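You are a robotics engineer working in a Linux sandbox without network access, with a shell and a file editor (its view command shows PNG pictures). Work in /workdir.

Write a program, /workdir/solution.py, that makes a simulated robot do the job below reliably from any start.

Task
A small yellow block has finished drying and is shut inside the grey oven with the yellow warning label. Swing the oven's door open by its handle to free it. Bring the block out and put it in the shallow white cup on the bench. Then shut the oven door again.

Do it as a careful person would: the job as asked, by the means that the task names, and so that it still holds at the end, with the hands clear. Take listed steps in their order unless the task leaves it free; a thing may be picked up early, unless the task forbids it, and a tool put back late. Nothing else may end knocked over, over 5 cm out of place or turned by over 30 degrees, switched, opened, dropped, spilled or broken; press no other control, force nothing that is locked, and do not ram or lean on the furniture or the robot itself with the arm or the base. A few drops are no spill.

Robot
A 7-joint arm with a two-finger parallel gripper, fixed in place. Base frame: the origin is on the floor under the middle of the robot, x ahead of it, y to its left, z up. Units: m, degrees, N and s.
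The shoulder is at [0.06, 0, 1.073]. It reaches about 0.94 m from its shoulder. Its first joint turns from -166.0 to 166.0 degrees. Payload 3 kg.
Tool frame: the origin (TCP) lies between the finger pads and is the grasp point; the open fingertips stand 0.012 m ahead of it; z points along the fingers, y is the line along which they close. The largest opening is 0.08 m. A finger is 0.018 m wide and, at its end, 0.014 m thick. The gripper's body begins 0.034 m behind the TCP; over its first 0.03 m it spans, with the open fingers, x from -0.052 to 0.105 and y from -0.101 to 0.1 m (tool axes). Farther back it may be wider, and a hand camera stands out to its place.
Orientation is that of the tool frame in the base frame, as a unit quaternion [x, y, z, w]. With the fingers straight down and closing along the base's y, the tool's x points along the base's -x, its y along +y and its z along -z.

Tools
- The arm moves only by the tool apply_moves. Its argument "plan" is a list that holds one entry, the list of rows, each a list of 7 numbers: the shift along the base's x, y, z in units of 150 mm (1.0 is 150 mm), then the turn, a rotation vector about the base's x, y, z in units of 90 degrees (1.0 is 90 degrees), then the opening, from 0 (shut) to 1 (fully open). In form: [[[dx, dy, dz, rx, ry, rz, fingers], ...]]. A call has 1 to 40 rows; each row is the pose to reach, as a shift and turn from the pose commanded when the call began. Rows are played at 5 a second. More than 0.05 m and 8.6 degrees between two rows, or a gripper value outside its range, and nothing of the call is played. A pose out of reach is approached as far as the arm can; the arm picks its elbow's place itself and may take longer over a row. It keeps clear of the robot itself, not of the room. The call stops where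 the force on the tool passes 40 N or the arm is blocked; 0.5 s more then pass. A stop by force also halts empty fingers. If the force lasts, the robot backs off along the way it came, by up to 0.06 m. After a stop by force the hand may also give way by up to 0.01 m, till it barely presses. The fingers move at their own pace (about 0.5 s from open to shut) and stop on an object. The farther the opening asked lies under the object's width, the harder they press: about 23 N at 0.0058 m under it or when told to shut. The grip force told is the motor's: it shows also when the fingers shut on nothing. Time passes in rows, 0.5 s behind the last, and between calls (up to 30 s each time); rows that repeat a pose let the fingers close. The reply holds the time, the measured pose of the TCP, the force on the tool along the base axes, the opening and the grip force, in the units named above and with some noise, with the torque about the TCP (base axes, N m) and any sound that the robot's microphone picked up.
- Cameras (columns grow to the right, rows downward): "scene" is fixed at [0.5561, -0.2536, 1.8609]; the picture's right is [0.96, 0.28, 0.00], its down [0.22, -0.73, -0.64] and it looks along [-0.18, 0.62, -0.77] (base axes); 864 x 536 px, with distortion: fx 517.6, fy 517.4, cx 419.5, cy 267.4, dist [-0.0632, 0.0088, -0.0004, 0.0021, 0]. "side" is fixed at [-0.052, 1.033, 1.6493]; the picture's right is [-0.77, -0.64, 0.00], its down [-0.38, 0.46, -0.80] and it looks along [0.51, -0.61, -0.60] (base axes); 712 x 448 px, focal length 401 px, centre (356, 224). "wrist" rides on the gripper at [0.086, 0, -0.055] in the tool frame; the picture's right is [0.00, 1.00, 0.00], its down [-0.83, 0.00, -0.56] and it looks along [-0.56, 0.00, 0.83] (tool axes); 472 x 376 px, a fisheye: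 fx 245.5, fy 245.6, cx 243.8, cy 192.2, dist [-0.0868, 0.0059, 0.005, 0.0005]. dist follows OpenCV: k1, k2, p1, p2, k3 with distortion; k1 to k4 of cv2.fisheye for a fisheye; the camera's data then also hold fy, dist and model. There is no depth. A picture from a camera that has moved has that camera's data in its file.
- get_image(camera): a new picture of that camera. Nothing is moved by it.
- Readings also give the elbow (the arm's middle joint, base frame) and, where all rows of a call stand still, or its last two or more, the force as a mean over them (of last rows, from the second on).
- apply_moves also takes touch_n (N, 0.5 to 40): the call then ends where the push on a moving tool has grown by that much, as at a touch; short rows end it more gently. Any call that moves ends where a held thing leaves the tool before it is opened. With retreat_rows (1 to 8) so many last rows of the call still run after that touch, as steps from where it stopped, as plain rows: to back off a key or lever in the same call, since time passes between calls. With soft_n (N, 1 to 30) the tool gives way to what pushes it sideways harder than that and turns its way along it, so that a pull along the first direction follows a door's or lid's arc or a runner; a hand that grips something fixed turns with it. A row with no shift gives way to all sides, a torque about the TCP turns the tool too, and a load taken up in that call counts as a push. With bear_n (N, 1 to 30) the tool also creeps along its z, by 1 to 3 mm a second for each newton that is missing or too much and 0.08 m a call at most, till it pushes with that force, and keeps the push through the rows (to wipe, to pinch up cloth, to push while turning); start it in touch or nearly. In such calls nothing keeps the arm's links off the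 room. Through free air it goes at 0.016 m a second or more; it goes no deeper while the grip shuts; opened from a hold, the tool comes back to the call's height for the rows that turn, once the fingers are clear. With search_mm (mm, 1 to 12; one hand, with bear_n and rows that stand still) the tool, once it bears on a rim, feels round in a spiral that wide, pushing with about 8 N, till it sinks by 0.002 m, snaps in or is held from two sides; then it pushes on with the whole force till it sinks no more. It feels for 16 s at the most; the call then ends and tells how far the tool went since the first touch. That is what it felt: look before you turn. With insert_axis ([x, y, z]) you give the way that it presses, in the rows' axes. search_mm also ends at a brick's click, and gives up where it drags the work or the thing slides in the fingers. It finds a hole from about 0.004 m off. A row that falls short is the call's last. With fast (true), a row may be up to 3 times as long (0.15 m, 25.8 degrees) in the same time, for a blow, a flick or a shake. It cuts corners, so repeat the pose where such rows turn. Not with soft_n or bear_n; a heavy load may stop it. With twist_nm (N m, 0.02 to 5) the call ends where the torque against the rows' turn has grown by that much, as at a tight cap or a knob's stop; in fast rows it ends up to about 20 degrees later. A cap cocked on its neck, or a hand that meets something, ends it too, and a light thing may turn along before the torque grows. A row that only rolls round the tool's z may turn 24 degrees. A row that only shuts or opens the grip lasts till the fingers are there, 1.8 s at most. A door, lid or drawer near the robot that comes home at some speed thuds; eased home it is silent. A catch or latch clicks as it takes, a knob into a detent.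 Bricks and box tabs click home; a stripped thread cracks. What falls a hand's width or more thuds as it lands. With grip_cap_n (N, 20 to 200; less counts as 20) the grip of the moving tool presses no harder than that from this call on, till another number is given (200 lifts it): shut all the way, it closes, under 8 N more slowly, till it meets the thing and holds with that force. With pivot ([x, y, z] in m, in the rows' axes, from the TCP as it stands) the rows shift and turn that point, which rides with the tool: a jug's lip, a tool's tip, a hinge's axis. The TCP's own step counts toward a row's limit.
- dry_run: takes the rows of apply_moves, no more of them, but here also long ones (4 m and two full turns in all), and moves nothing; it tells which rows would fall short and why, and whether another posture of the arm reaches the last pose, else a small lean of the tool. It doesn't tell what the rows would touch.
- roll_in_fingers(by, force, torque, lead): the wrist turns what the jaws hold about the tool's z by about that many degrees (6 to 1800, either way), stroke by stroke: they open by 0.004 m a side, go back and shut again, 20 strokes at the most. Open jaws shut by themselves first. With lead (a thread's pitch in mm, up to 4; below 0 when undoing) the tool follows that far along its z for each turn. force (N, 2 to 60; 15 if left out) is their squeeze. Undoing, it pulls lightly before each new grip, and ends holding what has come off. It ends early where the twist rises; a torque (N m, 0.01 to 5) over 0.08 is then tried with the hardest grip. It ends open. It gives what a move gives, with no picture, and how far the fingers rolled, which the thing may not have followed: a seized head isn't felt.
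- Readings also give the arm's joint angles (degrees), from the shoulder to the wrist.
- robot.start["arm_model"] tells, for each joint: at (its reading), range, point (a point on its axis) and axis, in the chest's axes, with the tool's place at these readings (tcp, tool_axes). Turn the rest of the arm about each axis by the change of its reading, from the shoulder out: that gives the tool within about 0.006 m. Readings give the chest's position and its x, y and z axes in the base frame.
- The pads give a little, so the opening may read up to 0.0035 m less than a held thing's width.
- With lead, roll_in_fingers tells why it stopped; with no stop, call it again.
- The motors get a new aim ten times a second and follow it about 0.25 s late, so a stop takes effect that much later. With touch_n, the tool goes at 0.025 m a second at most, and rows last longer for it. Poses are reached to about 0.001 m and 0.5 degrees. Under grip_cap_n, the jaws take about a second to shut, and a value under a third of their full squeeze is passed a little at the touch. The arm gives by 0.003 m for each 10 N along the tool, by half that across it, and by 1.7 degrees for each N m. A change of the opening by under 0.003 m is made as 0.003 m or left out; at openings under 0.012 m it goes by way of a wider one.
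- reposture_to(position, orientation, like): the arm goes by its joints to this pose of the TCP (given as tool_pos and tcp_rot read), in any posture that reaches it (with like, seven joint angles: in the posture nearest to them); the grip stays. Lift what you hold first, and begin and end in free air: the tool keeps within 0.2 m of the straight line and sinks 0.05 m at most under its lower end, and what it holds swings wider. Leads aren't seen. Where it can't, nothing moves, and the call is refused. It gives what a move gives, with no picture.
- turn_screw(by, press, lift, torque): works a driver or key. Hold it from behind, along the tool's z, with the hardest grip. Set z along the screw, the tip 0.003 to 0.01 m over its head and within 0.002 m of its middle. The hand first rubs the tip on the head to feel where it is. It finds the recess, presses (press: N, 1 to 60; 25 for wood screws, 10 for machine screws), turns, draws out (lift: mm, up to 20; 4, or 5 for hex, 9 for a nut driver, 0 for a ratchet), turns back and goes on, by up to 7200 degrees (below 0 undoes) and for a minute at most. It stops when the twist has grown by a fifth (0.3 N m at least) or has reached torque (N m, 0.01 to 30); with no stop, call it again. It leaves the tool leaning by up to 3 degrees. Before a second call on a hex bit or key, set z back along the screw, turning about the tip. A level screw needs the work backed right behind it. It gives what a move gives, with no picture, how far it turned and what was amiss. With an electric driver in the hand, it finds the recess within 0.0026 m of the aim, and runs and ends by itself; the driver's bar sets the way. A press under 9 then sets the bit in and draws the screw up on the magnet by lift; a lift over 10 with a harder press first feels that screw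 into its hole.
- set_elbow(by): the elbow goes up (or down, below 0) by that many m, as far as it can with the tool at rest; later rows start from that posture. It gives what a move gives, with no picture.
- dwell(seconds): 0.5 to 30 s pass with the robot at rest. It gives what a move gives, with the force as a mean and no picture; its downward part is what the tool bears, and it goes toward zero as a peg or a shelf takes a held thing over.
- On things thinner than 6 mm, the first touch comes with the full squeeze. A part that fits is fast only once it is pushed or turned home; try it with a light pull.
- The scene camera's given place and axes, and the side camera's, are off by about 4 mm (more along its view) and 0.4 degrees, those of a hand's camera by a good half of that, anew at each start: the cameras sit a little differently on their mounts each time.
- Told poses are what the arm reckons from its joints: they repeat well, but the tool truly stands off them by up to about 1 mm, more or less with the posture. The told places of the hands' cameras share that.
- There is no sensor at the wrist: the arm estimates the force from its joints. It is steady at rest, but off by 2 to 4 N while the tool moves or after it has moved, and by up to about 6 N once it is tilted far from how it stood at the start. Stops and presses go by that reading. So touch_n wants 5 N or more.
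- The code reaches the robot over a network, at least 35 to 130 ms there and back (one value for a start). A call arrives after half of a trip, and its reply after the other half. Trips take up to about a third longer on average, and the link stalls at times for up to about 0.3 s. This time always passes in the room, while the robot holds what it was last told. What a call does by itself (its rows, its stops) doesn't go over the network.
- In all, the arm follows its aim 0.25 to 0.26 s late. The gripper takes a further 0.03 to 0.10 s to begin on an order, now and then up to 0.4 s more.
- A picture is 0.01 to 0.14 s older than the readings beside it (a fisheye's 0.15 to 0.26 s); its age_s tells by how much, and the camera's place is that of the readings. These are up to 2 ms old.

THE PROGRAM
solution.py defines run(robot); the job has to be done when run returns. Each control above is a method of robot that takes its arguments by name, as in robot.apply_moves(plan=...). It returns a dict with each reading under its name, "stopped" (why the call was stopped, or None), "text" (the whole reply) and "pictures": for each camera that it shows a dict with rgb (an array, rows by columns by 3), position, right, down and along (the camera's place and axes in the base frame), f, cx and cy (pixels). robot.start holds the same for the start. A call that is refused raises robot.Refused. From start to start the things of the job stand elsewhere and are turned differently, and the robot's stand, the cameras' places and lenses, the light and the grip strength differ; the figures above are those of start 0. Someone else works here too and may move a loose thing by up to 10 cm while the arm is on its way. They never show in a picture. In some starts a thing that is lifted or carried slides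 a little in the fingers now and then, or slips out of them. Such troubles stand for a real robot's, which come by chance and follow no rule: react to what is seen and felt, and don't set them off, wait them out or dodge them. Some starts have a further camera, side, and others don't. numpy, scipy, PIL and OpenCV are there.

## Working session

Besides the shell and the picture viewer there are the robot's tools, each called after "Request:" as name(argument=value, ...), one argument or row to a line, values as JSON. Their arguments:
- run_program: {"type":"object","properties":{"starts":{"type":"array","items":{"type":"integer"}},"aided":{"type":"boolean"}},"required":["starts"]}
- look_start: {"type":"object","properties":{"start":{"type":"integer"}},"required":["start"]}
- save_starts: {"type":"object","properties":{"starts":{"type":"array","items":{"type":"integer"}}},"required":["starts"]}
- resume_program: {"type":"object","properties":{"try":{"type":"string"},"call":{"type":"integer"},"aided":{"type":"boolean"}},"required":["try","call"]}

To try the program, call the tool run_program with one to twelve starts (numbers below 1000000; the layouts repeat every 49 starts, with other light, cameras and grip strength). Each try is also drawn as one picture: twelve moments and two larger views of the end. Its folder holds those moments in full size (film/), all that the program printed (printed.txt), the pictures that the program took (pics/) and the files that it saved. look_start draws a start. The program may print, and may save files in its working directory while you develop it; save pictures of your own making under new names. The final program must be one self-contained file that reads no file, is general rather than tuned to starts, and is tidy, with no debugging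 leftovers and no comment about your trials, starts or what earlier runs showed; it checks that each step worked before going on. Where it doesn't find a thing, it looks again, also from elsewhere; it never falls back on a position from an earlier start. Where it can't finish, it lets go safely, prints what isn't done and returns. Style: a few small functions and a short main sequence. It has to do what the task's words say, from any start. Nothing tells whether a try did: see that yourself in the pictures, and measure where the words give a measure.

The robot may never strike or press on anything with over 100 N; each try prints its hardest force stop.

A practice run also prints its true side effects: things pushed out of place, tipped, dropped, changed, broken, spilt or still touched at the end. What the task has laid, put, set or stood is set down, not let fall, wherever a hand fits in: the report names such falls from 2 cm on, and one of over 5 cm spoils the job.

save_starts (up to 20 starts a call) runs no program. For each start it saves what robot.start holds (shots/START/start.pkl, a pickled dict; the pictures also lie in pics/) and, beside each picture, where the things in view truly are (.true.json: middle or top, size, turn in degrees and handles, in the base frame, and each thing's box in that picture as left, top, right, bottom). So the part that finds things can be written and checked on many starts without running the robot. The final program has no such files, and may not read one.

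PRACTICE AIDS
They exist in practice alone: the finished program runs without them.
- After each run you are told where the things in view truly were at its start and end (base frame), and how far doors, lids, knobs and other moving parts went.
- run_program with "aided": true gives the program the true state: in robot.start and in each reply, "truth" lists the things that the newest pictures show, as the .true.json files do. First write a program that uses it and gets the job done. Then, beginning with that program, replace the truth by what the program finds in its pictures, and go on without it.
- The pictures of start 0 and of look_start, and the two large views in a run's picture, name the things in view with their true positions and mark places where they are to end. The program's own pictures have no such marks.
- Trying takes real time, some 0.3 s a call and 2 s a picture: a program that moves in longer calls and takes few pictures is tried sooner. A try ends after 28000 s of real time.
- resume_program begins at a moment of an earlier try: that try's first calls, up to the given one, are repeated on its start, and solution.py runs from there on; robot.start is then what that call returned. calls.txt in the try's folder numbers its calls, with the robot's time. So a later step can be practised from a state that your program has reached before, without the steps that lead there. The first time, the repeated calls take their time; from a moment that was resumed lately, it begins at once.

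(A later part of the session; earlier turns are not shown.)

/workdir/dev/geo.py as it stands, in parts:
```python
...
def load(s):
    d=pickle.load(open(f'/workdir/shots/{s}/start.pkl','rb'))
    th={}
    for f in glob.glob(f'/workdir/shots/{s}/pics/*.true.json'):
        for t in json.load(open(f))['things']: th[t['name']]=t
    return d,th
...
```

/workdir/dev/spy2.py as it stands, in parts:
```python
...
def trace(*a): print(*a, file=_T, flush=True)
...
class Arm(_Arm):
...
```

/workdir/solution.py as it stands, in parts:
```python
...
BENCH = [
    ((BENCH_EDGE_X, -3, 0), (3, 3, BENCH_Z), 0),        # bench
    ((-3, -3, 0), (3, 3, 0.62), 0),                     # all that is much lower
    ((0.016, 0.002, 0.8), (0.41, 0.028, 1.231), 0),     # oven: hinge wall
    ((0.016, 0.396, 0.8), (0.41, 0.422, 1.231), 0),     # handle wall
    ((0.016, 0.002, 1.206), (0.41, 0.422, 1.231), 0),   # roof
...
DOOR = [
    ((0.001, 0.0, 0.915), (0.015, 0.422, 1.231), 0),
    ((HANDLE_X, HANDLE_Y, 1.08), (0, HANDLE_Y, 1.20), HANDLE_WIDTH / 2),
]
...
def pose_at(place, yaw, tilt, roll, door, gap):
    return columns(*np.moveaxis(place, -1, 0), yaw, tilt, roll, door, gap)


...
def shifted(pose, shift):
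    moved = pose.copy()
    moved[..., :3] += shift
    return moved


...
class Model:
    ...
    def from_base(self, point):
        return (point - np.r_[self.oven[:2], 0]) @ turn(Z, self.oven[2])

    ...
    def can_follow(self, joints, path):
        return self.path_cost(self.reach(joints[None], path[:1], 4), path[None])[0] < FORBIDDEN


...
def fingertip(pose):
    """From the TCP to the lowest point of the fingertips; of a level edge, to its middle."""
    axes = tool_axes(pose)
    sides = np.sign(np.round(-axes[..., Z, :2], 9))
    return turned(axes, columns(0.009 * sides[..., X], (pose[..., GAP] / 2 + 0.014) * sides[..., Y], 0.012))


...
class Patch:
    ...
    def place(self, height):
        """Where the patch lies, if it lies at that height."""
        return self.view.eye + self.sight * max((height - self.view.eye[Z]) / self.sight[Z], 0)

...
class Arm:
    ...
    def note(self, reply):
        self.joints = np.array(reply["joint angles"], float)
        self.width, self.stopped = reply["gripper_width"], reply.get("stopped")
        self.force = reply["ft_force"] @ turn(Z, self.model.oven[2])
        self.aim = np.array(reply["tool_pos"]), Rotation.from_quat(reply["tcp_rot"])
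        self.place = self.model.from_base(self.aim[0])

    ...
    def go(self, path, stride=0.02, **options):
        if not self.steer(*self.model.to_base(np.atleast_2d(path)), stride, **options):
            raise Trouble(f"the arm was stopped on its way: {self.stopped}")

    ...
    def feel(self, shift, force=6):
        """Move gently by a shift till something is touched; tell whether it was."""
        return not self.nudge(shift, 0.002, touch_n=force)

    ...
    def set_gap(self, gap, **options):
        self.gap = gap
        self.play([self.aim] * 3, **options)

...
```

```bash
cd /workdir; cat src/e_job.py
```

```text
# ---------------------------------------------------------------- finding things

LOOKOUT_POSTURE = np.array([0, -40, 0, 115, 0, 80, -45])  # drawn in, with the camera facing outward
BENCH_SPOTS = [(-0.1, 0.5), (-0.15, 0.15), (0.05, 0.53), (-0.17, 0.85), (-0.17, -0.25)]
CARD_SPOT = np.array([-0.19, -0.32, BENCH_Z])


def look_down(arm, place, distance):
    return arm.look([*place[:2], BENCH_Z + 0.02], (distance, distance + 0.2), (-90, 90), (55, 90))


def look_into_oven(arm, place, distance):
    return arm.look([*place[:2], SHELF_Z + 0.015], (distance, distance + 0.3), (-35, 35), (15, 65))


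def look_at_label(arm, heading):
    """The door's angle and the label's patch, seen from one side; None if it is not seen."""
    door = arm.model.door
    return spot_door(arm.look(placed(LABEL_MIDDLE, [0, 0, door]), (0.24, 0.4),
                              (door + heading - 20, door + heading + 20), (20, 55)))


def find_oven(arm):
    model = arm.model
    frame = spot_oven([View(picture, model.oven) for picture in arm.robot.start["pictures"].values()])
    for bearing in (0, 45, 90, -45, -90):
        if frame is None:
            arm.transfer(LOOKOUT_POSTURE + bearing * np.eye(7)[0])
            frame = spot_oven([arm.view(camera) for camera in arm.cameras])
    if frame is None:
        raise Trouble("the oven's label is nowhere to be seen")
    model.oven, model.bench_boxes, model.door_boxes = frame, BENCH, DOOR
    sightings = filter(None, (look_at_label(arm, heading) for heading in (-32, 32, 0, -20, 20)))
    patches = [patch for _, patch in itertools.islice(sightings, 2)]
    better, misfit = fit(patches, LABEL, np.zeros(3)) if patches else (None, np.inf)
    if misfit > 1:
        raise Trouble("the oven's label cannot be made out from close by")
    model.oven = np.r_[placed(np.r_[better[:2], 0], frame)[:2], frame[2] + better[2]]


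def find_door(arm):
    """Take the door's angle from its label, unless that agrees with where the hand left it open."""
    for heading in (-25, 0, 25):
        sighting = look_at_label(arm, heading)
        if sighting:
            if sighting[0] < 10 or abs(sighting[0] - arm.model.door) > 4:
                arm.model.door = max(sighting[0], 0.0)
            return
    raise Trouble("the door's label cannot be seen")


def find_cup(arm):
    for spot in BENCH_SPOTS:
        view = look_down(arm, spot, 0.36)
        cup = spot_cup(view, spot, 0.4)
        if cup is not None:
            arm.model.cup, arm.tint = cup, arm.tint * bench_tint(view, spot)
            return
    raise Trouble("the cup is nowhere to be seen")


def find_block(arm):
    """Look closely where the block was last; failing that, search the oven and the bench for it."""
    model = arm.model
    searches = [(look_into_oven, (0.14, y), 0.3) for y in (0.21, 0.3)] + [(look_down, s, 0.36) for s in BENCH_SPOTS]
    for look, place, distance in [(None, None, None)] + searches:
        if look:
            model.block = spot_block(look(arm, place, distance), model.cup)
        if model.block is None:
            continue
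        if model.block.floor == SHELF_Z:
            view = look_into_oven(arm, model.block.middle, 0.16)
        else:
            view = look_down(arm, model.block.middle, 0.22)
            cup = spot_cup(view, model.cup, 0.12)
            model.cup = model.cup if cup is None else cup
        model.block = spot_block(view, model.cup)
        if model.block:
            return model.block
    raise Trouble("the block is nowhere to be seen")


def find_card(arm, near):
    for distance in (0.26, 0.32, 0.4):
        card = spot_card(look_down(arm, near, distance), near)
        if card is not None:
            return card
    raise Trouble("no cardboard sample is to be seen")


# ---------------------------------------------------------------- the door

def pull_handle(arm, ends):
    """Swing the door by its handle. The hand yields along the door to what it feels."""
    model = arm.model
    path = arm.begin(door_task(model.door, ends))
    try:
        arm.go(path[1])
        arm.go(path[2], touch_n=12)
        arm.set_gap(0, bearing=True)
        give = 0.0
        for poses in np.split(path[3:19], 8):
            if abs(arm.width - HANDLE_WIDTH) > 0.004:
                raise Trouble("the handle is not in the fingers")
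            give += 0.0001 * arm.force @ turn(Z, model.door)[:, Y]
            arm.go(shifted(poses, give * turn(Z, poses[:, DOOR_ANGLE])[..., Y]), 0.012, bearing=True)
            model.door = poses[-1, DOOR_ANGLE]
        if model.door < 10:
            arm.feel([0.02, 0, 0], 8)
            model.door = 0.0
    finally:
        arm.set_gap(path[0, GAP])
        arm.back_off(0.07)


def swing_door(arm, ends, good):
    """Swing the door to an angle within ends, till it is seen to stand within the good range."""
    for _ in range(4):
        try:
            pull_handle(arm, ends)
        except Trouble as trouble:
            print("Trouble with the door:", trouble)
        find_door(arm)
        if good[0] <= arm.model.door <= good[1]:
            return
    raise Trouble(f"the door stays at {arm.model.door:.0f} degrees")


def open_door(arm):
    swing_door(arm, (80, 105), (75, 115))


def shut_door(arm):
    swing_door(arm, (1.5, 1.5), (0, 1))


# ---------------------------------------------------------------- drawing the block within reach

def stroke(arm, task, best, press):
    """Draw the block forward; press(arm, poses) gives the stroke's poses at the right height."""
    path = arm.begin(task, best)
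    try:
        arm.go(path[1:7], 0.012, touch_n=15)
        arm.go(press(arm, path[7:]), 0.008, bearing=True)
        arm.model.block = arm.model.block._replace(middle=arm.model.block.middle + path[-1, :3] - path[7, :3])
    finally:
        arm.nudge([0, 0, path[0, Z] - arm.place[Z]])
        arm.go(path[0])


def press_with_finger(arm, poses):
    arm.feel([0, 0, -0.012], 5)
    poses = shifted(poses, [0, 0, min(arm.place[Z] - poses[0, Z], 0.001) - 0.0025])
    arm.go(poses[0], bearing=True)
    return poses


def press_with_card(_, poses):
    """The card turns in the fingers before any force is felt, so the hand sinks as it goes."""
    return shifted(poses, columns(0, 0, -0.003 - 0.04 * (poses[0, X] - poses[:, X])))


def slide_card(arm, card, goal):
    """Push a card across the bench till its middle is at the x of goal, and tell how it lies then."""
    for _ in range(4):
        if abs(card[X] - goal) < 0.008:
            return card
        path = arm.begin(slide_task(arm.model, card, goal))
        try:
            arm.go(path[1])
            arm.feel([0, 0, -0.008], 5)
            sunk = shifted(path[4:6], [0, 0, arm.place[Z] - path[1, Z] + 0.0015])
            arm.go(np.r_[path[2:4], sunk], 0.008)
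        finally:
            arm.nudge([0, 0, 0.07])
        card = find_card(arm, np.array([goal, card[Y]]))
    raise Trouble("the cardboard sample does not slide")


def rake_with_card(arm, card, task):
    """Take a card from the bench's edge, draw the block forward with it and lay it down again."""
    path = arm.begin(pinch_task(arm.model, card))
    arm.go(path[1:3], touch_n=12)
    arm.set_gap(0)
    try:
        if arm.width < CARD_THICKNESS / 2:
            raise Trouble("the cardboard sample is not in the fingers")
        arm.model.balls = cover(CARD_OUTLINE)
        arm.go(path[3], 0.01)
        lifted = arm.joints
        try:
            stroke(arm, task, None, press_with_card)
        finally:
            arm.transfer(lifted)
            arm.go(shifted(path[[3, 2]], [0.004, 0, 0.0005]), 0.005)
    finally:
        arm.release(path[0, GAP])
        arm.back_off(0.06)


def rake(arm, block):
    """Reach a block beyond the fingers with a cardboard sample, which is then put back."""
    model = arm.model
    task = stroke_task(model, block, card_tip, (55, 76), (CARD_THICKNESS, CARD_THICKNESS))
    home = find_card(arm, CARD_SPOT)
    try:
        rake_with_card(arm, slide_card(arm, home, BENCH_EDGE_X + 0.027), task)
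    finally:
        slide_card(arm, find_card(arm, home), home[X])


# ---------------------------------------------------------------- the block

def take_block(arm, block, task, best):
    model = arm.model
    path = arm.begin(task, best)
    grip = path[3].copy()
    try:
        arm.go(path[1])
        seen = spot_block(arm.view(), model.cup)
        if seen is None or np.linalg.norm(seen.middle - block.middle) > 0.015:
            raise Trouble("the block is not where it was")
        model.block = seen
        if model.can_follow(arm.joints, shifted(path[1:], seen.middle - block.middle)):
            path[1:] = shifted(path[1:], seen.middle - block.middle)
        arm.go(path[1:4], touch_n=12)
        arm.set_gap(0)
        if np.abs(arm.width + 0.001 - block.size[:2]).min() > 0.004:
            arm.set_gap(grip[GAP])
            raise Trouble("the block is not squarely in the fingers")
        corners = block.middle + SIGNS * block.size / 2 @ turn(Z, block.yaw).T
        grip[GAP] = arm.width + 0.009
        arm.hold(Held(grip, (corners - grip[:3]) @ tool_axes(grip), block.size))
        arm.go(path[4], 0.005)
    finally:
        arm.go(path[0], 0.012)


def hover_over_cup(arm):
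    """The path that lowers the held block into the cup, with the arm at its top; None if there is none."""
    model = arm.model
    for _ in range(4):
        task = put_task(model, arm.held, [(value, value) for value in model.cup[:2]], CUP_FLOOR_Z)
        best = plan(model, task, arm.joints, tries=2)
        if best is None:
            return None
        path, thought = arm.begin(task, best), model.cup
        cup = spot_cup(arm.view(), thought, 0.13)
        if cup is None:
            find_cup(arm)
            continue
        model.cup = cup
        if np.linalg.norm(cup - thought) < 0.02 and model.can_follow(arm.joints, shifted(path, cup - thought)):
            return shifted(path, cup - thought)
    return None


def put_block(arm):
    """Set the block down in the cup or, if the grip does not suit that, on the bench for a new grip."""
    model, size = arm.model, arm.held.size
    path, floor = hover_over_cup(arm), CUP_FLOOR_Z
    if path is None:
        path, floor = arm.begin(put_task(model, arm.held, [(-0.2, -0.07), (0.1, 0.6)], BENCH_Z)), BENCH_Z
    try:
        arm.go(path[:-1], 0.01, touch_n=10)
        for _ in range(2):
            arm.feel([0, 0, path[-1, Z] - 0.007 - arm.place[Z]])
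            if arm.place[Z] < path[-1, Z]:
                break
        if arm.place[Z] > path[-1, Z] + 0.012 and floor == CUP_FLOOR_Z:
            raise Trouble("the block does not go into the cup")
        arm.release(path[0, GAP])
        model.block = Block(np.r_[arm.place[:2], floor + size[Z] / 2], 0.0, size, floor)
    finally:
        arm.nudge([0, 0, path[0, Z] - arm.place[Z]])


def fetch_block(arm, block, strokes):
    """Take the block, or else draw it nearer: with a finger where that reaches, or with a card."""
    model = arm.model
    task = pick_task(model, block)
    best = plan(model, task, arm.joints, tries=2) if block.middle[X] < 0.13 or block.floor != SHELF_Z else None
    if best:
        return take_block(arm, block, task, best)
    if block.floor != SHELF_Z:
        raise Trouble("the block lies out of reach")
    task = stroke_task(model, block, fingertip, (35, 75), (0.001, FULL_OPENING))
    vain = sum(np.linalg.norm(block.middle - earlier) < 0.012 for earlier in strokes)
    best = plan(model, task, arm.joints, rounds=24, tries=2) if vain < 2 else None
    strokes.append(block.middle)
    return stroke(arm, task, best, press_with_finger) if best else rake(arm, block)


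def move_block(arm):
    """Do the next thing that the block's place calls for, till it is seen lying in the cup."""
    strokes, troubles = [], 0
    for _ in range(20):
        try:
            if arm.held and arm.width > 0.015:
                put_block(arm)
                continue
            arm.release(FULL_OPENING)
            block = find_block(arm)
            if block.floor == CUP_FLOOR_Z:
                return
            fetch_block(arm, block, strokes)
        except Trouble as trouble:
            print("Trouble with the block:", trouble)
            troubles += 1
            if troubles > 6:
                break
    raise Trouble("the block has not been seen in the cup")


# ---------------------------------------------------------------- the job

def let_go(arm):
    """Set down a block that is still in the fingers."""
    try:
        if arm.held and arm.width > 0.015:
            put_block(arm)
    except (Trouble, arm.robot.Refused) as trouble:
        print("The block is still in the fingers:", trouble)


def run(robot):
    arm = Arm(robot)
    steps = [("find the oven", find_oven), ("find the cup", find_cup), ("open the door", open_door),
             ("put the block into the cup", move_block), ("shut the door", shut_door)]
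    for number, (_, step) in enumerate(steps):
        try:
            step(arm)
        except (Trouble, robot.Refused) as trouble:
            let_go(arm)
            print(f"Not done: {', '.join(name for name, _ in steps[number:])} ({trouble}).")
            return
    print("The block lies in the cup and the oven is shut.")
```

```bash
cd /workdir; ls runs | tail -12; cat dev/calls.py; cat dev/lib.py; grep -n "draw the block\|stroke\|spot_block\|STOP" runs/021_start6/trace.txt | sed 's/np.float64//g; s/array//g; s/the force on the tool changed.*lies on the r[a-z]*//' | cut -c1-200 | head -50
```

```text
013_start43
014_start43
015_start2
016_start13
017_start37
018_start37
019_start37
020_start2
020_start8
021_start2
021_start37
021_start6
import sys,pickle,numpy as np
np.set_printoptions(precision=4,suppress=True,linewidth=200)
L=pickle.load(open(f'/workdir/runs/{sys.argv[1]}/log.pkl','rb'))
for i in range(int(sys.argv[2]),min(len(L),int(sys.argv[3])+1)):
    n,k,o,_=L[i]
    if n=='get_image': print(i,n);continue
    if 'refused' in o: print(i,'REFUSED',np.round(k.get('like',0)));continue
    x=''
    if n=='reposture_to': x='like %s got %s'%(np.round(k['like']).astype(int),np.round(o['joint angles']).astype(int))
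    if n=='apply_moves': r=np.array(k['plan'][0]);x='rows %d last %s g%.2f t%s q %s'%(len(r),(r[-1,:3]*150).round(1),r[-1,6],k.get('touch_n'),np.round(o['joint angles']).astype(int))
    print(i,n[:5],np.array(o['tool_pos']),o['ft_force'],o['gripper_width'],x,(o.get('stopped') or '')[:30])
import sys,time,pickle
from geo import load,frame
exec(''.join(open('/workdir/src/'+f).read() for f in ('a_model.py','b_plan.py','c_see.py')))
np.set_printoptions(precision=3,suppress=True,linewidth=180)
def oven(s):
    o,R,a=frame(load(s)[1]['drying oven door']);return np.array([o[0],o[1],np.degrees(a)])
import glob,re,json
def runviews(run):
    from ov import rd
    t=open(f'/workdir/runs/{run}/trace.txt').read()
    ov=np.array(re.search(r'find_oven \[(.*?)\]',t).group(1).split(),float)
    L=pickle.load(open(f'/workdir/runs/{run}/log.pkl','rb'))
    ids=[i for i,l in enumerate(L) if l[0]=='get_image']
    fs=[f for f in sorted(glob.glob(f'/workdir/runs/{run}/pics/*.png'),key=lambda f:int(f.split('/')[-1].split('_')[0])) if '/000_' not in f]
    return ov,{i:(f,(lambda f=f:View(rd(f),ov))) for i,f in zip(ids,fs)}
13:47 spot_block (([0.131, 0.318, 1.032]), 92, ([0.05 , 0.035, 0.025])) 0.1s
15:51 spot_block (([0.129, 0.318, 1.032]), 91, ([0.05 , 0.035, 0.025])) 0.1s
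17:51 plan ('draw the block forward', ((0.6), [-4.732, 62.759, 179.958, 0.08, -0.015, -0.052, 1.0], [98, 15, -30, 114, -99, 21, -59])) 3.1s
18:  STOP 56 apply_moves 5 stopped in row 7:  [-0.7, -1.6, 1.8] 0.08
19:60 stroke ('Fmax 5', 0.08) 2.2s
21:64 spot_block (([0.125, 0.307, 1.032]), 91, ([0.05 , 0.035, 0.025])) 0.1s
23:64 plan ('draw the block forward', ((0.5), [-7.301, 63.878, 179.981, 0.079, 0.002, -0.043, 1.0], [96, 14, -26, 114, -98, 26, -59])) 2.8s
24:  STOP 70 apply_moves 5 stopped in row 7:  [1.2, -0.3, 2.2] 0.08
25:74 stroke ('Fmax 6', 0.08) 2.0s
27:79 spot_block (([0.12 , 0.298, 1.032]), 90, ([0.05 , 0.035, 0.025])) 0.1s
29:79 plan ('draw the block forward', ((0.5), [-6.812, 63.853, 179.994, 0.08, -0.001, -0.054, 1.0], [92, 14, -22, 115, -100, 26, -59])) 3.1s
30:  STOP 84 apply_moves 5 stopped in row 7:  [-0.5, 0.6, 1.9] 0.08
31:88 stroke ('Fmax 5', 0.08) 2.2s
33:92 spot_block (([0.113, 0.288, 1.032]), 89, ([0.05 , 0.035, 0.025])) 0.1s
35:97 spot_block (([0.116, 0.288, 1.032]), 89, ([0.05 , 0.035, 0.025])) 0.1s
39:  STOP 106 apply_moves 6 stopped in row 14:  [-0.1, -0.6, 3.7] 0.0495
43:113 spot_block (([-0.128,  0.296,  0.812]), 72, ([0.05 , 0.035, 0.025])) 0.1s
45:119 spot_block (([-0.126,  0.294,  0.812]), 72, ([0.05 , 0.035, 0.025])) 0.1s
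46:  STOP 123 apply_moves None stopped in row 9: the held thing left the tool; the commanded pose is now the measured one [0.5, -0.6, -0.8] 0.0
49:128 spot_block None 0.1s
51:132 spot_block None 0.1s
53:136 spot_block (([-0.093,  0.282,  0.812]), 69, ([0.05 , 0.035, 0.025])) 0.1s
56:140 spot_block (([-0.094,  0.281,  0.812]), 68, ([0.05 , 0.035, 0.025])) 0.1s
58:146 spot_block (([-0.093,  0.281,  0.812]), 67, ([0.05 , 0.035, 0.025])) 0.1s
61:  STOP 151 reposture_to None the held thing left the tool; the commanded pose is now the measured one [-2.1, -1.7, -2.2] 0.0
64:156 spot_block None 0.1s
66:160 spot_block None 0.1s
68:164 spot_block (([-0.162,  0.413,  0.812]), 171, ([0.05 , 0.035, 0.025])) 0.1s
71:168 spot_block (([-0.164,  0.412,  0.812]), 171, ([0.05 , 0.035, 0.025])) 0.1s
73:174 spot_block (([-0.164,  0.412,  0.812]), 171, ([0.05 , 0.035, 0.025])) 0.1s
80:191 spot_block (([-0.199,  0.526,  0.822]), 157, ([0.05 , 0.025, 0.035])) 0.1s
82:  STOP 210 apply_moves 8 stopped in row 8:  [-4.6, -1.1, 0.3] 0.0121
```

```bash
cd /workdir; python3 dev/calls.py 021_start6 53 61; python3 dev/calls.py 021_start6 68 75; ls runs/021_start6 runs/021_start6/film; grep -n "draw the block\|spot_block" runs/021_start2/trace.txt runs/020_start2/trace.txt runs/021_start37/trace.txt | sed 's/np.float64//g; s/array//g' | cut -c1-200
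```

```text
53 repos [0.2025 0.6517 1.0404] [-0.4, -1.7, 1.0] 0.08 like [  96   14  -24  114 -111    6  -81] got [  96   14  -24  114 -111    6  -80] 
54 repos [0.3074 0.6413 1.0649] [0.4, -1.1, 0.0] 0.08 like [ 98  15 -30 114 -99  21 -59] got [  92   14  -24  114 -100   23  -59] 
55 apply [0.3719 0.804  1.0648] [0.1, -2.3, 0.3] 0.08 rows 18 last [ 65.4 162.2  -0.4] g1.00 t15 q [ 79  44 -15  72 -67  22 -92] 
56 apply [0.3722 0.8037 1.0576] [-0.7, -1.6, 1.8] 0.08 rows 7 last [  0.   0. -12.] g1.00 t5 q [ 80  44 -16  72 -68  21 -89] stopped in row 7: the force on
57 apply [0.372  0.8036 1.0579] [-0.6, -1.3, 5.3] 0.08 rows 1 last [ 0.6 -0.2 -2.5] g1.00 tNone q [ 79  44 -15  72 -68  21 -90] 
58 apply [0.375  0.7099 1.0547] [-0.1, -0.4, 0.5] 0.08 rows 13 last [  2.7 -93.7   0. ] g1.00 tNone q [ 85  30 -24  95 -88  15 -71] 
59 apply [0.3754 0.7099 1.064 ] [-1.7, -0.6, 0.1] 0.08 rows 1 last [0.  0.  9.8] g1.00 tNone q [ 85  29 -23  95 -86  16 -73] 
60 apply [0.3062 0.6415 1.0652] [0.3, 0.5, 0.8] 0.08 rows 5 last [-68.6 -68.3   0.5] g1.00 tNone q [  92   14  -24  114 -100   23  -60] 
61 repos [0.2583 0.6576 1.0659] [1.5, -0.3, 0.9] 0.08 like [  97   14  -24  114 -103   25  -58] got [  94   14  -21  114 -104   26  -57] 
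68 repos [0.3035 0.6414 1.0648] [-2.1, -0.5, 2.5] 0.08 like [ 96  14 -26 114 -98  26 -59] got [ 96  14 -26 114 -99  26 -58] 
69 apply [0.375  0.7918 1.0637] [0.3, -1.4, 1.4] 0.08 rows 18 last [ 71.  150.3  -0.4] g0.98 t15 q [ 81  42 -16  75 -70  23 -86] 
70 apply [0.3744 0.792  1.0576] [1.2, -0.3, 2.2] 0.08 rows 7 last [  0.   0. -12.] g0.98 t5 q [ 81  42 -17  75 -72  23 -84] stopped in row 7: the force on
71 apply [0.3745 0.7918 1.0577] [0.5, -0.3, 6.2] 0.08 rows 1 last [ 0.1 -0.3 -2.5] g0.98 tNone q [ 81  42 -17  75 -71  23 -85] 
72 apply [0.3714 0.709  1.0548] [-0.2, -0.5, 1.9] 0.08 rows 13 last [ -2.6 -82.5   0. ] g0.98 tNone q [ 86  29 -23  96 -88  19 -68] 
73 apply [0.372  0.7086 1.0643] [0.1, -1.2, -0.4] 0.08 rows 1 last [0.  0.  9.6] g0.98 tNone q [ 86  28 -23  96 -87  20 -70] 
74 apply [0.3035 0.6414 1.0643] [0.3, 0.4, 1.1] 0.08 rows 5 last [-68.5 -67.3   0.1] g0.98 tNone q [  93   14  -23  114 -100   27  -59] 
75 apply [0.3035 0.6415 1.0642] [0.2, 0.5, 1.3] 0.08 rows 3 last [0. 0. 0.] g1.00 tNone q [ 93  14 -23 114 -99  27 -59] 
runs/021_start6:
calls.txt
film
film.png
log.pkl
pics
printed.txt
solution.py
trace.txt

runs/021_start6/film:
00_0s.png
01_26s.png
02_47s.png
03_73s.png
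04_97s.png
05_127s.png
06_167s.png
07_206s.png
08_259s.png
09_324s.png
10_384s.png
11_459s.png
runs/021_start2/trace.txt:13:38 spot_block (([0.199, 0.205, 1.032]), 58, ([0.05 , 0.035, 0.025])) 0.1s
runs/021_start2/trace.txt:15:42 spot_block (([0.199, 0.206, 1.032]), 57, ([0.05 , 0.035, 0.025])) 0.1s
runs/021_start2/trace.txt:16:42 plan ('draw the block forward', ((1.3), [-20.903, 72.303, 170.142, 0.078, 0.026, -0.029, 1.0], [76, 19, -63, 119, -105, 27, -53])) 3.0s
runs/021_start2/trace.txt:20:57 spot_block (([0.065, 0.206, 1.032]), 57, ([0.05 , 0.035, 0.025])) 0.1s
runs/021_start2/trace.txt:22:64 spot_block (([0.061, 0.201, 1.032]), 104, ([0.05 , 0.035, 0.025])) 0.1s
runs/021_start2/trace.txt:30:80 spot_block (([-0.123,  0.272,  0.812]), 56, ([0.05 , 0.035, 0.025])) 0.2s
runs/021_start2/trace.txt:32:86 spot_block (([-0.121,  0.273,  0.812]), 56, ([0.05 , 0.035, 0.025])) 0.1s
runs/021_start2/trace.txt:40:103 spot_block (([-0.094,  0.467,  0.822]), -12, ([0.05 , 0.025, 0.035])) 0.1s
runs/020_start2/trace.txt:13:39 spot_block (([0.203, 0.206, 1.032]), 57, ([0.05 , 0.035, 0.025])) 0.1s
runs/020_start2/trace.txt:15:45 spot_block (([0.253, 0.189, 1.032]), 65, ([0.05 , 0.035, 0.025])) 0.1s
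runs/020_start2/trace.txt:16:45 plan ('draw the block forward', ((6.5), [-27.042, 72.284, 176.807, 0.08, -0.2, 0.063, 0.497], [29, 9, -11, 122, -106, 44, -52])) 2.7s
runs/020_start2/trace.txt:20:58 spot_block (([0.255, 0.181, 1.032]), 62, ([0.05 , 0.035, 0.025])) 0.1s
runs/020_start2/trace.txt:21:58 plan ('draw the block forward', ((6.7), [-27.015, 72.096, 176.954, 0.08, -0.192, 0.088, 0.505], [26, 8, -9, 123, -107, 44, -52])) 2.7s
runs/020_start2/trace.txt:25:70 spot_block (([0.158, 0.18 , 1.032]), 63, ([0.05 , 0.035, 0.025])) 0.1s
runs/020_start2/trace.txt:26:70 plan ('draw the block forward', ((0.6), [-15.893, 63.8, 179.993, 0.049, 0.029, -0.037, 1.0], [28, 10, -16, 118, -106, 25, -56])) 2.9s
runs/020_start2/trace.txt:30:85 spot_block (([0.158, 0.182, 1.032]), 63, ([0.05 , 0.035, 0.025])) 0.1s
runs/020_start2/trace.txt:31:85 plan ('draw the block forward', ((0.6), [-17.32, 64.096, 179.749, 0.07, 0.035, -0.032, 1.0], [31, 9, -19, 119, -106, 26, -56])) 2.7s
runs/020_start2/trace.txt:35:99 spot_block (([0.159, 0.182, 1.032]), 63, ([0.05 , 0.035, 0.025])) 0.1s
runs/021_start37/trace.txt:13:40 spot_block (([0.234, 0.245, 1.032]), 164, ([0.05 , 0.035, 0.025])) 0.1s
runs/021_start37/trace.txt:15:49 spot_block (([0.234, 0.245, 1.032]), 165, ([0.05 , 0.035, 0.025])) 0.1s
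runs/021_start37/trace.txt:16:49 plan ('draw the block forward', None) 3.3s
runs/021_start37/trace.txt:25:86 plan ('draw the block forward', ((3.1), [21.893, 73.078, 162.349, 0.004, -0.012, -0.005, 0.66], [29, 9, -23, 120, 142, 26, 16])) 2.1s
runs/021_start37/trace.txt:36:135 spot_block (([0.126, 0.245, 1.032]), 165, ([0.05 , 0.035, 0.025])) 0.1s
runs/021_start37/trace.txt:38:135 plan ('draw the block forward', ((0.6), [-16.799, 63.652, 179.941, 0.08, -0.041, -0.007, 1.0], [-30, 29, 43, 102, -112, 34, -72])) 2.7s
runs/021_start37/trace.txt:42:148 spot_block (([0.12 , 0.244, 1.032]), 166, ([0.05 , 0.035, 0.025])) 0.1s
runs/021_start37/trace.txt:44:155 spot_block (([0.12 , 0.244, 1.032]), 166, ([0.05 , 0.035, 0.025])) 0.1s
runs/021_start37/trace.txt:67:203 spot_block (([-0.122,  0.277,  0.812]), 123, ([0.05 , 0.035, 0.025])) 0.1s
runs/021_start37/trace.txt:69:209 spot_block (([-0.122,  0.279,  0.812]), 123, ([0.05 , 0.035, 0.025])) 0.1s
runs/021_start37/trace.txt:77:226 spot_block (([-0.136, -0.057,  0.812]), 27, ([0.05 , 0.035, 0.025])) 0.1s
runs/021_start37/trace.txt:81:230 spot_block None 0.0s
runs/021_start37/trace.txt:83:234 spot_block None 0.0s
runs/021_start37/trace.txt:85:238 spot_block None 0.1s
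runs/021_start37/trace.txt:87:242 spot_block (([-0.205,  0.538,  0.817]), 178, ([0.05 , 0.035, 0.025])) 0.1s
runs/021_start37/trace.txt:90:246 spot_block (([-0.204,  0.54 ,  0.817]), 167, ([0.05 , 0.035, 0.025])) 0.1s
```

```bash
cd /workdir; ls -t dev | head -40; grep -l "experiment" dev/* 2>/dev/null; python3 dev/calls.py 021_start2 44 53; sed -n 1,14p runs/021_start6/trace.txt | sed 's/np.float64//g; s/array//g' | cut -c1-200; sed -n 50,60p runs/021_start6/calls.txt | cut -c1-150
```

```text
ed.py
c10.py
lib.py
t.png
dev2.py
dev.pkl
dev.py
calls.py
spy2.py
src_old
c9.py
c8.py
c7.py
c6.py
a1.txt
a0.txt
c5.py
c4.py
c2.py
labelp.pkl
c3.py
c1.py
survey.pkl
ds.py
o10.py
e7.py
r5.py
f2.py
pl.py
r4.py
e6.py
f1.py
e5.py
spy.py
o9.py
blocks.pkl
r3.py
e4.py
r2.py
o8.py
dev/spy2.py
44 repos [0.7792 0.2619 1.0555] [2.0, 2.5, -0.2] 0.08 like [ 46  32 -39  97 -75  -7 -84] got [ 47  33 -40  97 -76  -8 -83] 
45 repos [0.7242 0.1759 1.066 ] [1.9, 1.2, -1.5] 0.08 like [ 61  20 -53 114 -88   9 -72] got [ 60  19 -51 114 -89  10 -72] 
46 repos [0.7075 0.148  1.0715] [2.9, 1.3, -1.9] 0.08 like [  76   19  -63  119 -105   27  -53] got [  74   18  -61  119 -106   28  -53] 
47 apply [0.9368 0.1473 1.0723] [1.6, 2.4, -1.5] 0.08 rows 21 last [230.   -1.1   0.3] g0.98 t15 q [ 30  54 -34  63 -64  19 -92] 
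48 apply [0.9372 0.1469 1.0652] [1.7, 1.5, -0.2] 0.08 rows 7 last [  0.   0. -12.] g0.98 t5 q [ 30  54 -34  63 -64  19 -90] stopped in row 7: the force on
49 apply [0.9374 0.1466 1.065 ] [2.9, 0.6, 2.5] 0.08 rows 1 last [ 0.3  0.  -2.5] g0.98 tNone q [ 30  54 -34  63 -64  18 -91] 
50 apply [0.8043 0.1476 1.0647] [4.3, 1.3, 4.3] 0.08 rows 19 last [-133.6    0.8    0. ] g0.98 tNone q [ 56  35 -52  99 -94  17 -59] 
51 apply [0.8042 0.1476 1.0688] [1.6, -1.0, -2.0] 0.08 rows 1 last [0.  0.  7.1] g0.98 tNone q [ 56  34 -52  99 -93  17 -61] 
52 apply [0.7075 0.1487 1.0723] [3.3, 0.4, -2.8] 0.08 rows 5 last [-96.9   0.6   3. ] g0.98 tNone q [  73   17  -59  119 -106   29  -53] 
53 apply [0.7075 0.1488 1.0723] [2.8, 0.2, -2.5] 0.08 rows 3 last [0. 0. 0.] g1.00 tNone q [  73   17  -59  119 -106   29  -54] 
0 plan ('a place to look from', ((0.3), [-0.441, 0.24, -30.109, 36.266, 34.519, -0.292], [49, 14, 33, 76, -26, 84, 68])) 0.3s
8 spot_door ((-0.6), (([ 0.004, -0.004,  0.209]), (0.07283702964474703)), 'believed 0.0') 0.1s
8 plan ('a place to look from', ((0.2), [-0.447, 0.24, 29.441, 39.789, 36.388, -1.795], [37, 4, 28, 89, 0, 74, -8])) 0.3s
12 spot_door ((-2.4), (([ 0.004, -0.005, -0.261]), (0.08960436189331099)), 'believed 0.0') 0.1s
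12 find_oven [ 0.474  0.531 44.804] 5.8s
12 plan ('a place to look from', ((0.3), [0.976, 0.36, -2.475, 72.553, 32.6, -0.563], [78, 31, 35, 92, -76, 63, -77])) 0.3s
16 spot_cup [-0.184  0.496  0.845] 0.1s
16 plan ('swing the door', ((1.1), [105.0, 1.178, 39.794, 31.854, 37.382, 14.587, 5.777, 5.82], [96, 15, -12, 89, -20, 41, 36])) 3.8s
36 pull_handle ('Fmax 5', 0.0402) 5.9s
36 plan ('a place to look from', ((0.1), [-0.961, 0.24, 79.628, 36.923, 33.708, 1.379], [116, -35, -62, 103, -12, 88, -69])) 0.3s
42 spot_door ((105.4), (([  0.   ,  -0.001, 105.056]), (0.08433025910254628)), 'believed 105.0') 0.1s
42 plan ('a place to look from', ((0.3), [0.668, 0.3, -8.457, 44.974, 30.44, -2.519], [114, 14, -40, 109, -96, 37, -59])) 0.2s
47 spot_block (([0.131, 0.318, 1.032]), 92, ([0.05 , 0.035, 0.025])) 0.1s
47 plan ('a place to look from', ((0.2), [0.993, 0.16, 7.067, 44.297, 21.711, 2.318], [94, 37, -29, 85, -105, 8, -53])) 0.4s
50 99.5 s reposture_to
51 99.7 s get_image
52 109.6 s reposture_to
53 110.8 s reposture_to
54 112.2 s reposture_to
55 120.5 s apply_moves
56 122.7 s apply_moves
57 123.7 s apply_moves
58 126.9 s apply_moves
59 127.8 s apply_moves
60 129.4 s apply_moves
```

```bash
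cd /workdir; cat > dev/x1.py <<'E'

def experiment(robot):
    robot.start.setdefault("pictures", {})
    arm = Arm(robot); m = arm.model
    m.oven = np.array([0.474, 0.531, 44.804]); m.bench_boxes, m.door_boxes = BENCH, DOOR; m.door = 105.
    m.cup = np.array([-0.184, 0.496, 0.845]); arm.note(robot.start)
    def where():
        r = robot.get_image(camera="wrist")
        t = [x for x in r["truth"] if "block" in str(x.get("name", x))] if isinstance(r["truth"], list) else r["truth"]
        return t
    def blk():
        t = where()
        t = t[0] if isinstance(t, list) else [v for k, v in t.items() if 'block' in k][0]
        return m.from_base(np.array(t.get("middle", t.get("top"))))
    arm.set_gap(0.08)
    b = np.array([0.129, 0.318, 1.0325])
    for n, (tilt, roll, gap, depth) in enumerate([(63, 179.9, 0.08, 0.0025), (63, 170, 0.08, 0.0025), (72, 179.9, 0.08, 0.0025), (72, 170, 0.08, 0.0025), (63, 179.9, 0.08, 0.005), (63, 180, 0.0, 0.0025), (55, 170, 0.08, 0.0025), (63, 170, 0.0, 0.0025), (63, 160, 0.08, 0.0025), (63, 175, 0.08, 0.0025)]):
        pose = pose_at(np.zeros(3), -5, tilt, roll, 105, gap)
        press = shifted(pose, np.r_[b[:2], 1.045] - fingertip(pose))
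        if arm.gap != gap: arm.set_gap(gap)
        arm.go(shifted(press, [-0.08, 0, 0.008]))
        b0 = blk()
        press = shifted(pose, np.r_[b0[:2], 1.045] - fingertip(pose))
        arm.go(shifted(press, [0, 0, 0.006]), touch_n=15)
        arm.feel([0, 0, -0.012], 5)
        dz = arm.place[Z] - press[Z]
        p = shifted(press, [0, 0, min(dz, 0.001) - depth])
        arm.go(p, bearing=True); f0 = arm.force
        way = np.array([-0.012, -0.012, 0]) * (1 if b0[0] > 0.12 else -1)
        arm.go(shifted(p, way), 0.008, bearing=True); f1 = arm.force
        arm.go(shifted(press, way + [0, 0, 0.008]))
        arm.go(shifted(press, [-0.08, 0, 0.008]))
        b = blk()
        trace((tilt, roll, gap, depth), 'dz %.4f' % dz, f0, f1, 'way', way, 'moved', b - b0)
E
cat src/*.py dev/spy2.py dev/x1.py > solution.py; python3 - <<'E'
import pickle
L=pickle.load(open('/workdir/runs/021_start6/log.pkl','rb'))
print(L[54][2].keys())
E
cat shots/6/pics/*wrist.true.json | head -30
```

```text
dict_keys(['stopped', 'text', 'time', 'tool_pos', 'tcp_rot', 'ft_force', 'moment', 'gripper_width', 'grasp_force', 'joint angles', 'elbow', 'chest position', 'chest axes', 'pictures'])
{"time_s": 0.0, "things": [{"name": "drying oven door", "centre": [0.33, 0.687, 1.073], "handles": [[0.181, 0.775, 1.14]], "moves": "turns", "axis": [0.0, 0.0, 1.0], "pivot": [0.475, 0.532, 0.915], "now": 0.0, "shut_open": [0.0, 110.0], "box": [288, 233, 451, 350]}, {"name": "glue cup", "top": [-0.004, 0.751, 0.804], "size": [0.063, 0.063], "yaw": 155.0}]}
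```

```bash
cd /workdir; python3 - <<'E'
import pickle,json
S=pickle.load(open('/workdir/dev/survey.pkl','rb'))
s=S[6] if 6 in S else S[0]
print(type(s), (s.keys() if hasattr(s,'keys') else len(s)))
import re
t=repr(s); 
for m in re.finditer(r"\{'name': '[^']*block[^}]*\}",t): print(m.group(0)); break
i=t.find('block'); print(t[max(0,i-200):i+300])
E
```

```text
Traceback (most recent call last):
  File "<stdin>", line 3, in <module>
KeyError: 0
```

```bash
cd /workdir; python3 - <<'E'
import pickle,json
S=pickle.load(open('/workdir/dev/survey.pkl','rb'))
print(list(S)[:5])
s=S[list(S)[0]]
t=repr(s); 
i=t.find('block'); print(t[max(0,i-100):i+300])
E
grep -rh -o '"name": "[^"]*block[^}]*}' runs/01*/pics/*.true.json 2>/dev/null | head -2; cat runs/021_start6/printed.txt
```

```text
[1, 2, 3, 10, 11]
s': [0.0, 0.0, 1.0], 'pivot': [0.862, -0.06, 0.915], 'now': 99.9, 'shut_open': [0.0, 110.0]}, 'glue block': {'name': 'glue block', 'centre': [1.051, 0.001, 1.032], 'size': [0.05, 0.035, 0.025], 'yaw': -85.0, 'tilt': 0, 'foot_top_z': [1.02, 1.045]}, 'glue cup': {'name': 'glue cup', 'top': [0.802, 0.45, 0.804], 'size': [0.063, 0.063], 'yaw': 108.0}, 'drying oven power switch': {'name': 'drying oven 
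Trouble with the block: the arm was stopped on its way: stopped in row 9: the held thing left the tool; the commanded pose is now the measured one
Trouble with the block: the arm was stopped on its way: the held thing left the tool; the commanded pose is now the measured one
The block lies in the cup and the oven is shut.
```

```bash
cd /workdir; python3 - <<'E'
s=open('dev/x1.py').read()
a=s.index('    def where');b=s.index('    arm.set_gap(0.08)')
s=s[:a]+'''    def blk():
        r = robot.get_image(camera="wrist")["truth"]
        r = r["things"] if isinstance(r, dict) else r
        t = [x for x in r if x["name"] == "glue block"][0]
        return m.from_base(np.array(t["centre"]))
'''+s[b:]
open('dev/x1.py','w').write(s)
E
cat src/*.py dev/spy2.py dev/x1.py > solution.py
```

```text
(no output)
```

Request:
resume_program(
  try="021_start6",
  call=54,
  aided=true,
)

```text
start 6: the program crashed; ended at 177 s after 48 calls; force stops 1, the hardest at 40 N; side effects: none; picture: runs/022_start6/film.png
truly, at the start (base frame, m): drying oven door middle [0.33, 0.687, 1.073], turned to 0.0 degrees (shut 0.0, open 110.0); glue cup top [-0.004, 0.751, 0.804], turned 155.0 degrees
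truly, at the end (base frame, m): drying oven door middle [0.363, 0.352, 1.073], turned to 104.9 degrees (shut 0.0, open 110.0); glue block middle [0.344, 0.85, 1.032], turned -44.0 degrees; glue cup top [-0.004, 0.751, 0.804], turned 155.0 degrees; drying oven power switch middle [0.228, 0.794, 0.864], turned to -12.0 degrees (shut -12.0, open 12.0); sample balance side door middle [0.077, 1.051, 0.992], slid to 0.0 (shut 0.0, open 0.108); glue cup middle [-0.004, 0.751, 0.823], turned 155.0 degrees
truly, parts that move: drying oven door turns from 0 (shut) to 110 (open) degrees: 0 at the start, 0 to 104.9 on the way, 104.9 at the end; small made-up carton front flap turns from 0 (shut) to 150 (open) degrees: 100 at the start, 100 to 100 on the way, 100 at the end; drying oven power switch turns from -12 (shut) to 12 (open) degrees: -12 at the start, -12 to -12 on the way, -12 at the end; sample balance side door slides from 0 (shut) to 108 (open) mm: 0 at the start, 0 to 0 on the way, 0 at the end; sample balance tare button slides from 0 (shut) to 2 (open) mm: -0 at the start, -0 to -0 on the way, -0 at the end; sample clamp lever turns from 0 (shut) to 80 (open) degrees: 0 at the start, 0 to 0 on the way, 0 at the end
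Traceback (most recent call last):
  File "solution.py", line 1226, in run
    try: globals().get('experiment', _run)(SPY)
         ~~~~~~~~~~~~~~~~~~~~~~~~~~~~~~~~~^^^^^
  File "solution.py", line 1246, in experiment
    arm.go(shifted(press, [-0.08, 0, 0.008]))
    ~~~~~~^^^^^^^^^^^^^^^^^^^^^^^^^^^^^^^^^^^
  File "solution.py", line 764, in go
    raise Trouble(f"the arm was stopped on its way: {self.stopped}")
<run_path>.Trouble: the arm was stopped on its way: stopped in row 3: the force on the tool passed its limit at 40 N (the readings are from after the stop); the commanded pose is now the measured one
```

```bash
cd /workdir; ls runs | tail -3; cat runs/022_start6/trace.txt | cut -c1-220; python3 dev/calls.py 022_start6 40 48
```

```text
021_start37
021_start6
022_start6
  STOP 5 apply_moves 5 stopped in row 7: the force on the tool changed by as much as was asked; the commanded pose now lies on the ro [-0.5, -1.1, 2.2] 0.08
(63, 179.9, 0.08, 0.0025) dz -0.0009 [-1.2   -0.641  4.9  ] [-0.213  0.353  4.8  ] way [-0.012 -0.012  0.   ] moved [0. 0. 0.]
  STOP 14 apply_moves 5 stopped in row 7: the force on the tool changed by as much as was asked; the commanded pose now lies on the ro [0.8, -0.6, 2.0] 0.08
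(63, 170, 0.08, 0.0025) dz -0.0010 [ 0.217 -1.343  5.6  ] [2.255 2.412 5.8  ] way [-0.012 -0.012  0.   ] moved [-0.012 -0.011  0.   ]
  STOP 23 apply_moves 5 stopped in row 7: the force on the tool changed by as much as was asked; the commanded pose now lies on the ro [1.9, -1.1, 1.5] 0.08
(72, 179.9, 0.08, 0.0025) dz -0.0007 [ 0.716 -2.685  5.   ] [-2.672 -4.252  3.3  ] way [ 0.012  0.012 -0.   ] moved [0. 0. 0.]
  STOP 32 apply_moves 5 stopped in row 7: the force on the tool changed by as much as was asked; the commanded pose now lies on the ro [-0.3, -0.9, 2.7] 0.08
(72, 170, 0.08, 0.0025) dz -0.0013 [-1.481 -1.066  5.8  ] [-1.553 -0.854  5.2  ] way [ 0.012  0.012 -0.   ] moved [0.013 0.012 0.   ]
  STOP 41 apply_moves 5 stopped in row 7: the force on the tool changed by as much as was asked; the commanded pose now lies on the ro [1.7, -0.8, 1.9] 0.08
(63, 179.9, 0.08, 0.005) dz -0.0009 [ 0.216 -1.06   7.7  ] [0.353 0.072 8.4  ] way [-0.012 -0.012  0.   ] moved [0. 0. 0.]
  STOP 48 apply_moves None stopped in row 3: the force on the tool passed its limit at 40 N (the readings are from after the stop); the c [-0.7, 0.7, -0.4] 0.0
cpu 1 calls 49
40 apply [0.3739 0.8038 1.0647] [-0.5, -2.0, -0.6] 0.08 rows 4 last [56.2 56.1 -2.5] g1.00 t15 q [ 77  44 -11  72 -70  23 -90] 
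41 apply [0.3728 0.8044 1.0577] [1.7, -0.8, 1.9] 0.08 rows 7 last [  0.   0. -12.] g1.00 t5 q [ 77  44 -11  72 -71  23 -89] stopped in row 7: the force on
42 apply [0.3742 0.8034 1.0573] [0.9, -0.6, 7.7] 0.08 rows 1 last [ 0.7 -0.1 -5. ] g1.00 tNone q [ 77  44 -12  72 -72  22 -88] 
43 apply [0.3732 0.7867 1.0571] [0.2, 0.3, 8.4] 0.08 rows 3 last [ -0.1 -17.    0. ] g1.00 tNone q [ 78  41 -13  77 -75  21 -84] 
44 apply [0.3738 0.7869 1.0661] [0.2, 0.9, 1.4] 0.08 rows 1 last [ 0.   0.  13.9] g1.00 tNone q [ 77  40 -12  77 -74  22 -87] 
45 apply [0.3165 0.7473 1.0667] [2.3, 0.8, 2.6] 0.08 rows 4 last [-57.  -38.9   0.5] g1.00 tNone q [ 85  30 -15  92 -84  24 -74] 
46 get_image
47 apply [0.3168 0.7474 1.0665] [2.7, 0.8, 2.8] 0.0 rows 3 last [0. 0. 0.] g0.00 tNone q [ 84  30 -15  92 -83  24 -75] 
48 apply [0.2998 0.7697 1.0681] [-0.7, 0.7, -0.4] 0.0 rows 3 last [-34.6  42.   -0. ] g0.00 tNone q [ 85  33 -13  88 -80  27 -78] stopped in row 3: the force on
```

```bash
cd /workdir; grep "find_oven\|spot_cup\|swing" runs/021_start2/trace.txt | head -3 | cut -c1-150; cat > dev/x1.py <<'E'

def experiment(robot):
    robot.start.setdefault("pictures", {})
    arm = Arm(robot); m = arm.model
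    m.oven = np.array(OVEN); m.bench_boxes, m.door_boxes = BENCH, DOOR; m.door = 105.
    arm.note(robot.start)
    def blk():
        r = robot.get_image(camera="wrist")["truth"]
        r = r["things"] if isinstance(r, dict) else r
        t = [x for x in r if x["name"] == "glue block"][0]
        return m.from_base(np.array(t["centre"]))
    arm.set_gap(0.08)
    b = np.array([0.199, 0.206, 1.0325])
    for n, (tilt, roll, gap, depth) in enumerate([(72, 170, 0.08, 0.0025), (72, 177, 0.08, 0.0025), (72, 175, 0.08, 0.0025), (72, 173, 0.08, 0.0025), (68, 177, 0.08, 0.0025), (68, 175, 0.08, 0.0025), (68, 173, 0.08, 0.0025), (68, 165, 0.08, 0.0025), (64, 160, 0.08, 0.0025), (64, 175, 0.06, 0.0025), (64, 173, 0.04, 0.0025), (62, 170, 0.0, 0.0025), (62, 180, 0.0, 0.0025), (62, 190, 0.0, 0.0025), (62, 185, 0.05, 0.0025), (62, 188, 0.07, 0.0025), (55, 170, 0.08, 0.0025)]):
        pose = pose_at(np.zeros(3), -18, tilt, roll, 105, gap)
        press = shifted(pose, np.r_[b[:2], 1.045] - fingertip(pose))
        path = np.array([shifted(press, [-0.06, 0, 0.008]), press, shifted(press, [-0.012, 0, 0])])
        if not m.can_follow(arm.joints, path): trace((tilt, roll, gap), 'skip'); continue
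        if arm.gap != gap: arm.set_gap(gap)
        arm.go(path[0], touch_n=15)
        b0 = blk()
        press = shifted(pose, np.r_[b0[:2], 1.045] - fingertip(pose))
        arm.go(shifted(press, [0, 0, 0.006]), touch_n=15)
        arm.feel([0, 0, -0.012], 5)
        dz = arm.place[Z] - press[Z]
        p = shifted(press, [0, 0, min(dz, 0.001) - depth])
        arm.go(p, bearing=True); f0 = arm.force
        way = np.array([-0.012, 0, 0])
        arm.go(shifted(p, way), 0.008, bearing=True); f1 = arm.force
        arm.go(shifted(press, way + [0, 0, 0.008]))
        arm.go(shifted(press, [-0.06, 0, 0.008]))
        b = blk()
        trace((tilt, roll, gap, depth), 'dz %.4f' % dz, f0, f1, 'at', b0, 'moved', b - b0)
E
OV=$(grep -o "find_oven \[[^]]*\]" runs/021_start2/trace.txt | sed 's/find_oven \[ *//; s/\]//; s/  */,/g'); echo "OVEN=[$OV]" >> dev/x1.py; tail -1 dev/x1.py; cat src/*.py dev/spy2.py dev/x1.py > solution.py
```

```text
8 find_oven [ 0.76  -0.013 -0.322] 4.3s
12 spot_cup [-0.086  0.46   0.845] 0.1s
12 plan ('swing the door', (np.float64(0.9), [105.0, 1.178, 35.963, 34.422, 35.898, 10.65, 3.128, 2.703], [46, 12, -16, 92, -13, 43, 28])) 3.9s
OVEN=[0.76,-0.013,-0.322]
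```

Request:
resume_program(
  try="021_start2",
  call=46,
  aided=true,
)

```text
start 2: the program ran to its end; ended at 275 s after 142 calls; force stops 0; side effects: none; picture: runs/023_start2/film.png
truly, at the start (base frame, m): drying oven door middle [0.769, 0.202, 1.073], turned to 0.0 degrees (shut 0.0, open 110.0); glue cup top [0.675, 0.452, 0.804], turned -148.0 degrees
truly, at the end (base frame, m): drying oven door middle [0.555, -0.058, 1.073], turned to 104.9 degrees (shut 0.0, open 110.0); glue block middle [0.797, 0.182, 1.032], turned 55.0 degrees; glue cup top [0.675, 0.452, 0.804], turned -148.0 degrees; drying oven power switch middle [0.773, 0.35, 0.864], turned to -12.0 degrees (shut -12.0, open 12.0); board sample middle [0.588, -0.13, 0.802], turned -90.0 degrees; glue cup middle [0.675, 0.452, 0.823], turned -148.0 degrees
truly, parts that move: drying oven door turns from 0 (shut) to 110 (open) degrees: 0 at the start, 0 to 104.9 on the way, 104.9 at the end; small made-up carton front flap turns from 0 (shut) to 150 (open) degrees: 100 at the start, 100 to 100 on the way, 100 at the end; drying oven power switch turns from -12 (shut) to 12 (open) degrees: -12 at the start, -12 to -12 on the way, -12 at the end; sample balance side door slides from 0 (shut) to 108 (open) mm: 0 at the start, 0 to 0 on the way, 0 at the end; sample balance tare button slides from 0 (shut) to 2 (open) mm: -0 at the start, -0 to -0 on the way, -0 at the end; sample clamp lever turns from 0 (shut) to 80 (open) degrees: 0 at the start, 0 to 0 on the way, 0 at the end; small made-up carton right flap turns from 0 (shut) to 150 (open) degrees: 100 at the start, 100 to 100 on the way, 100 at the end
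```

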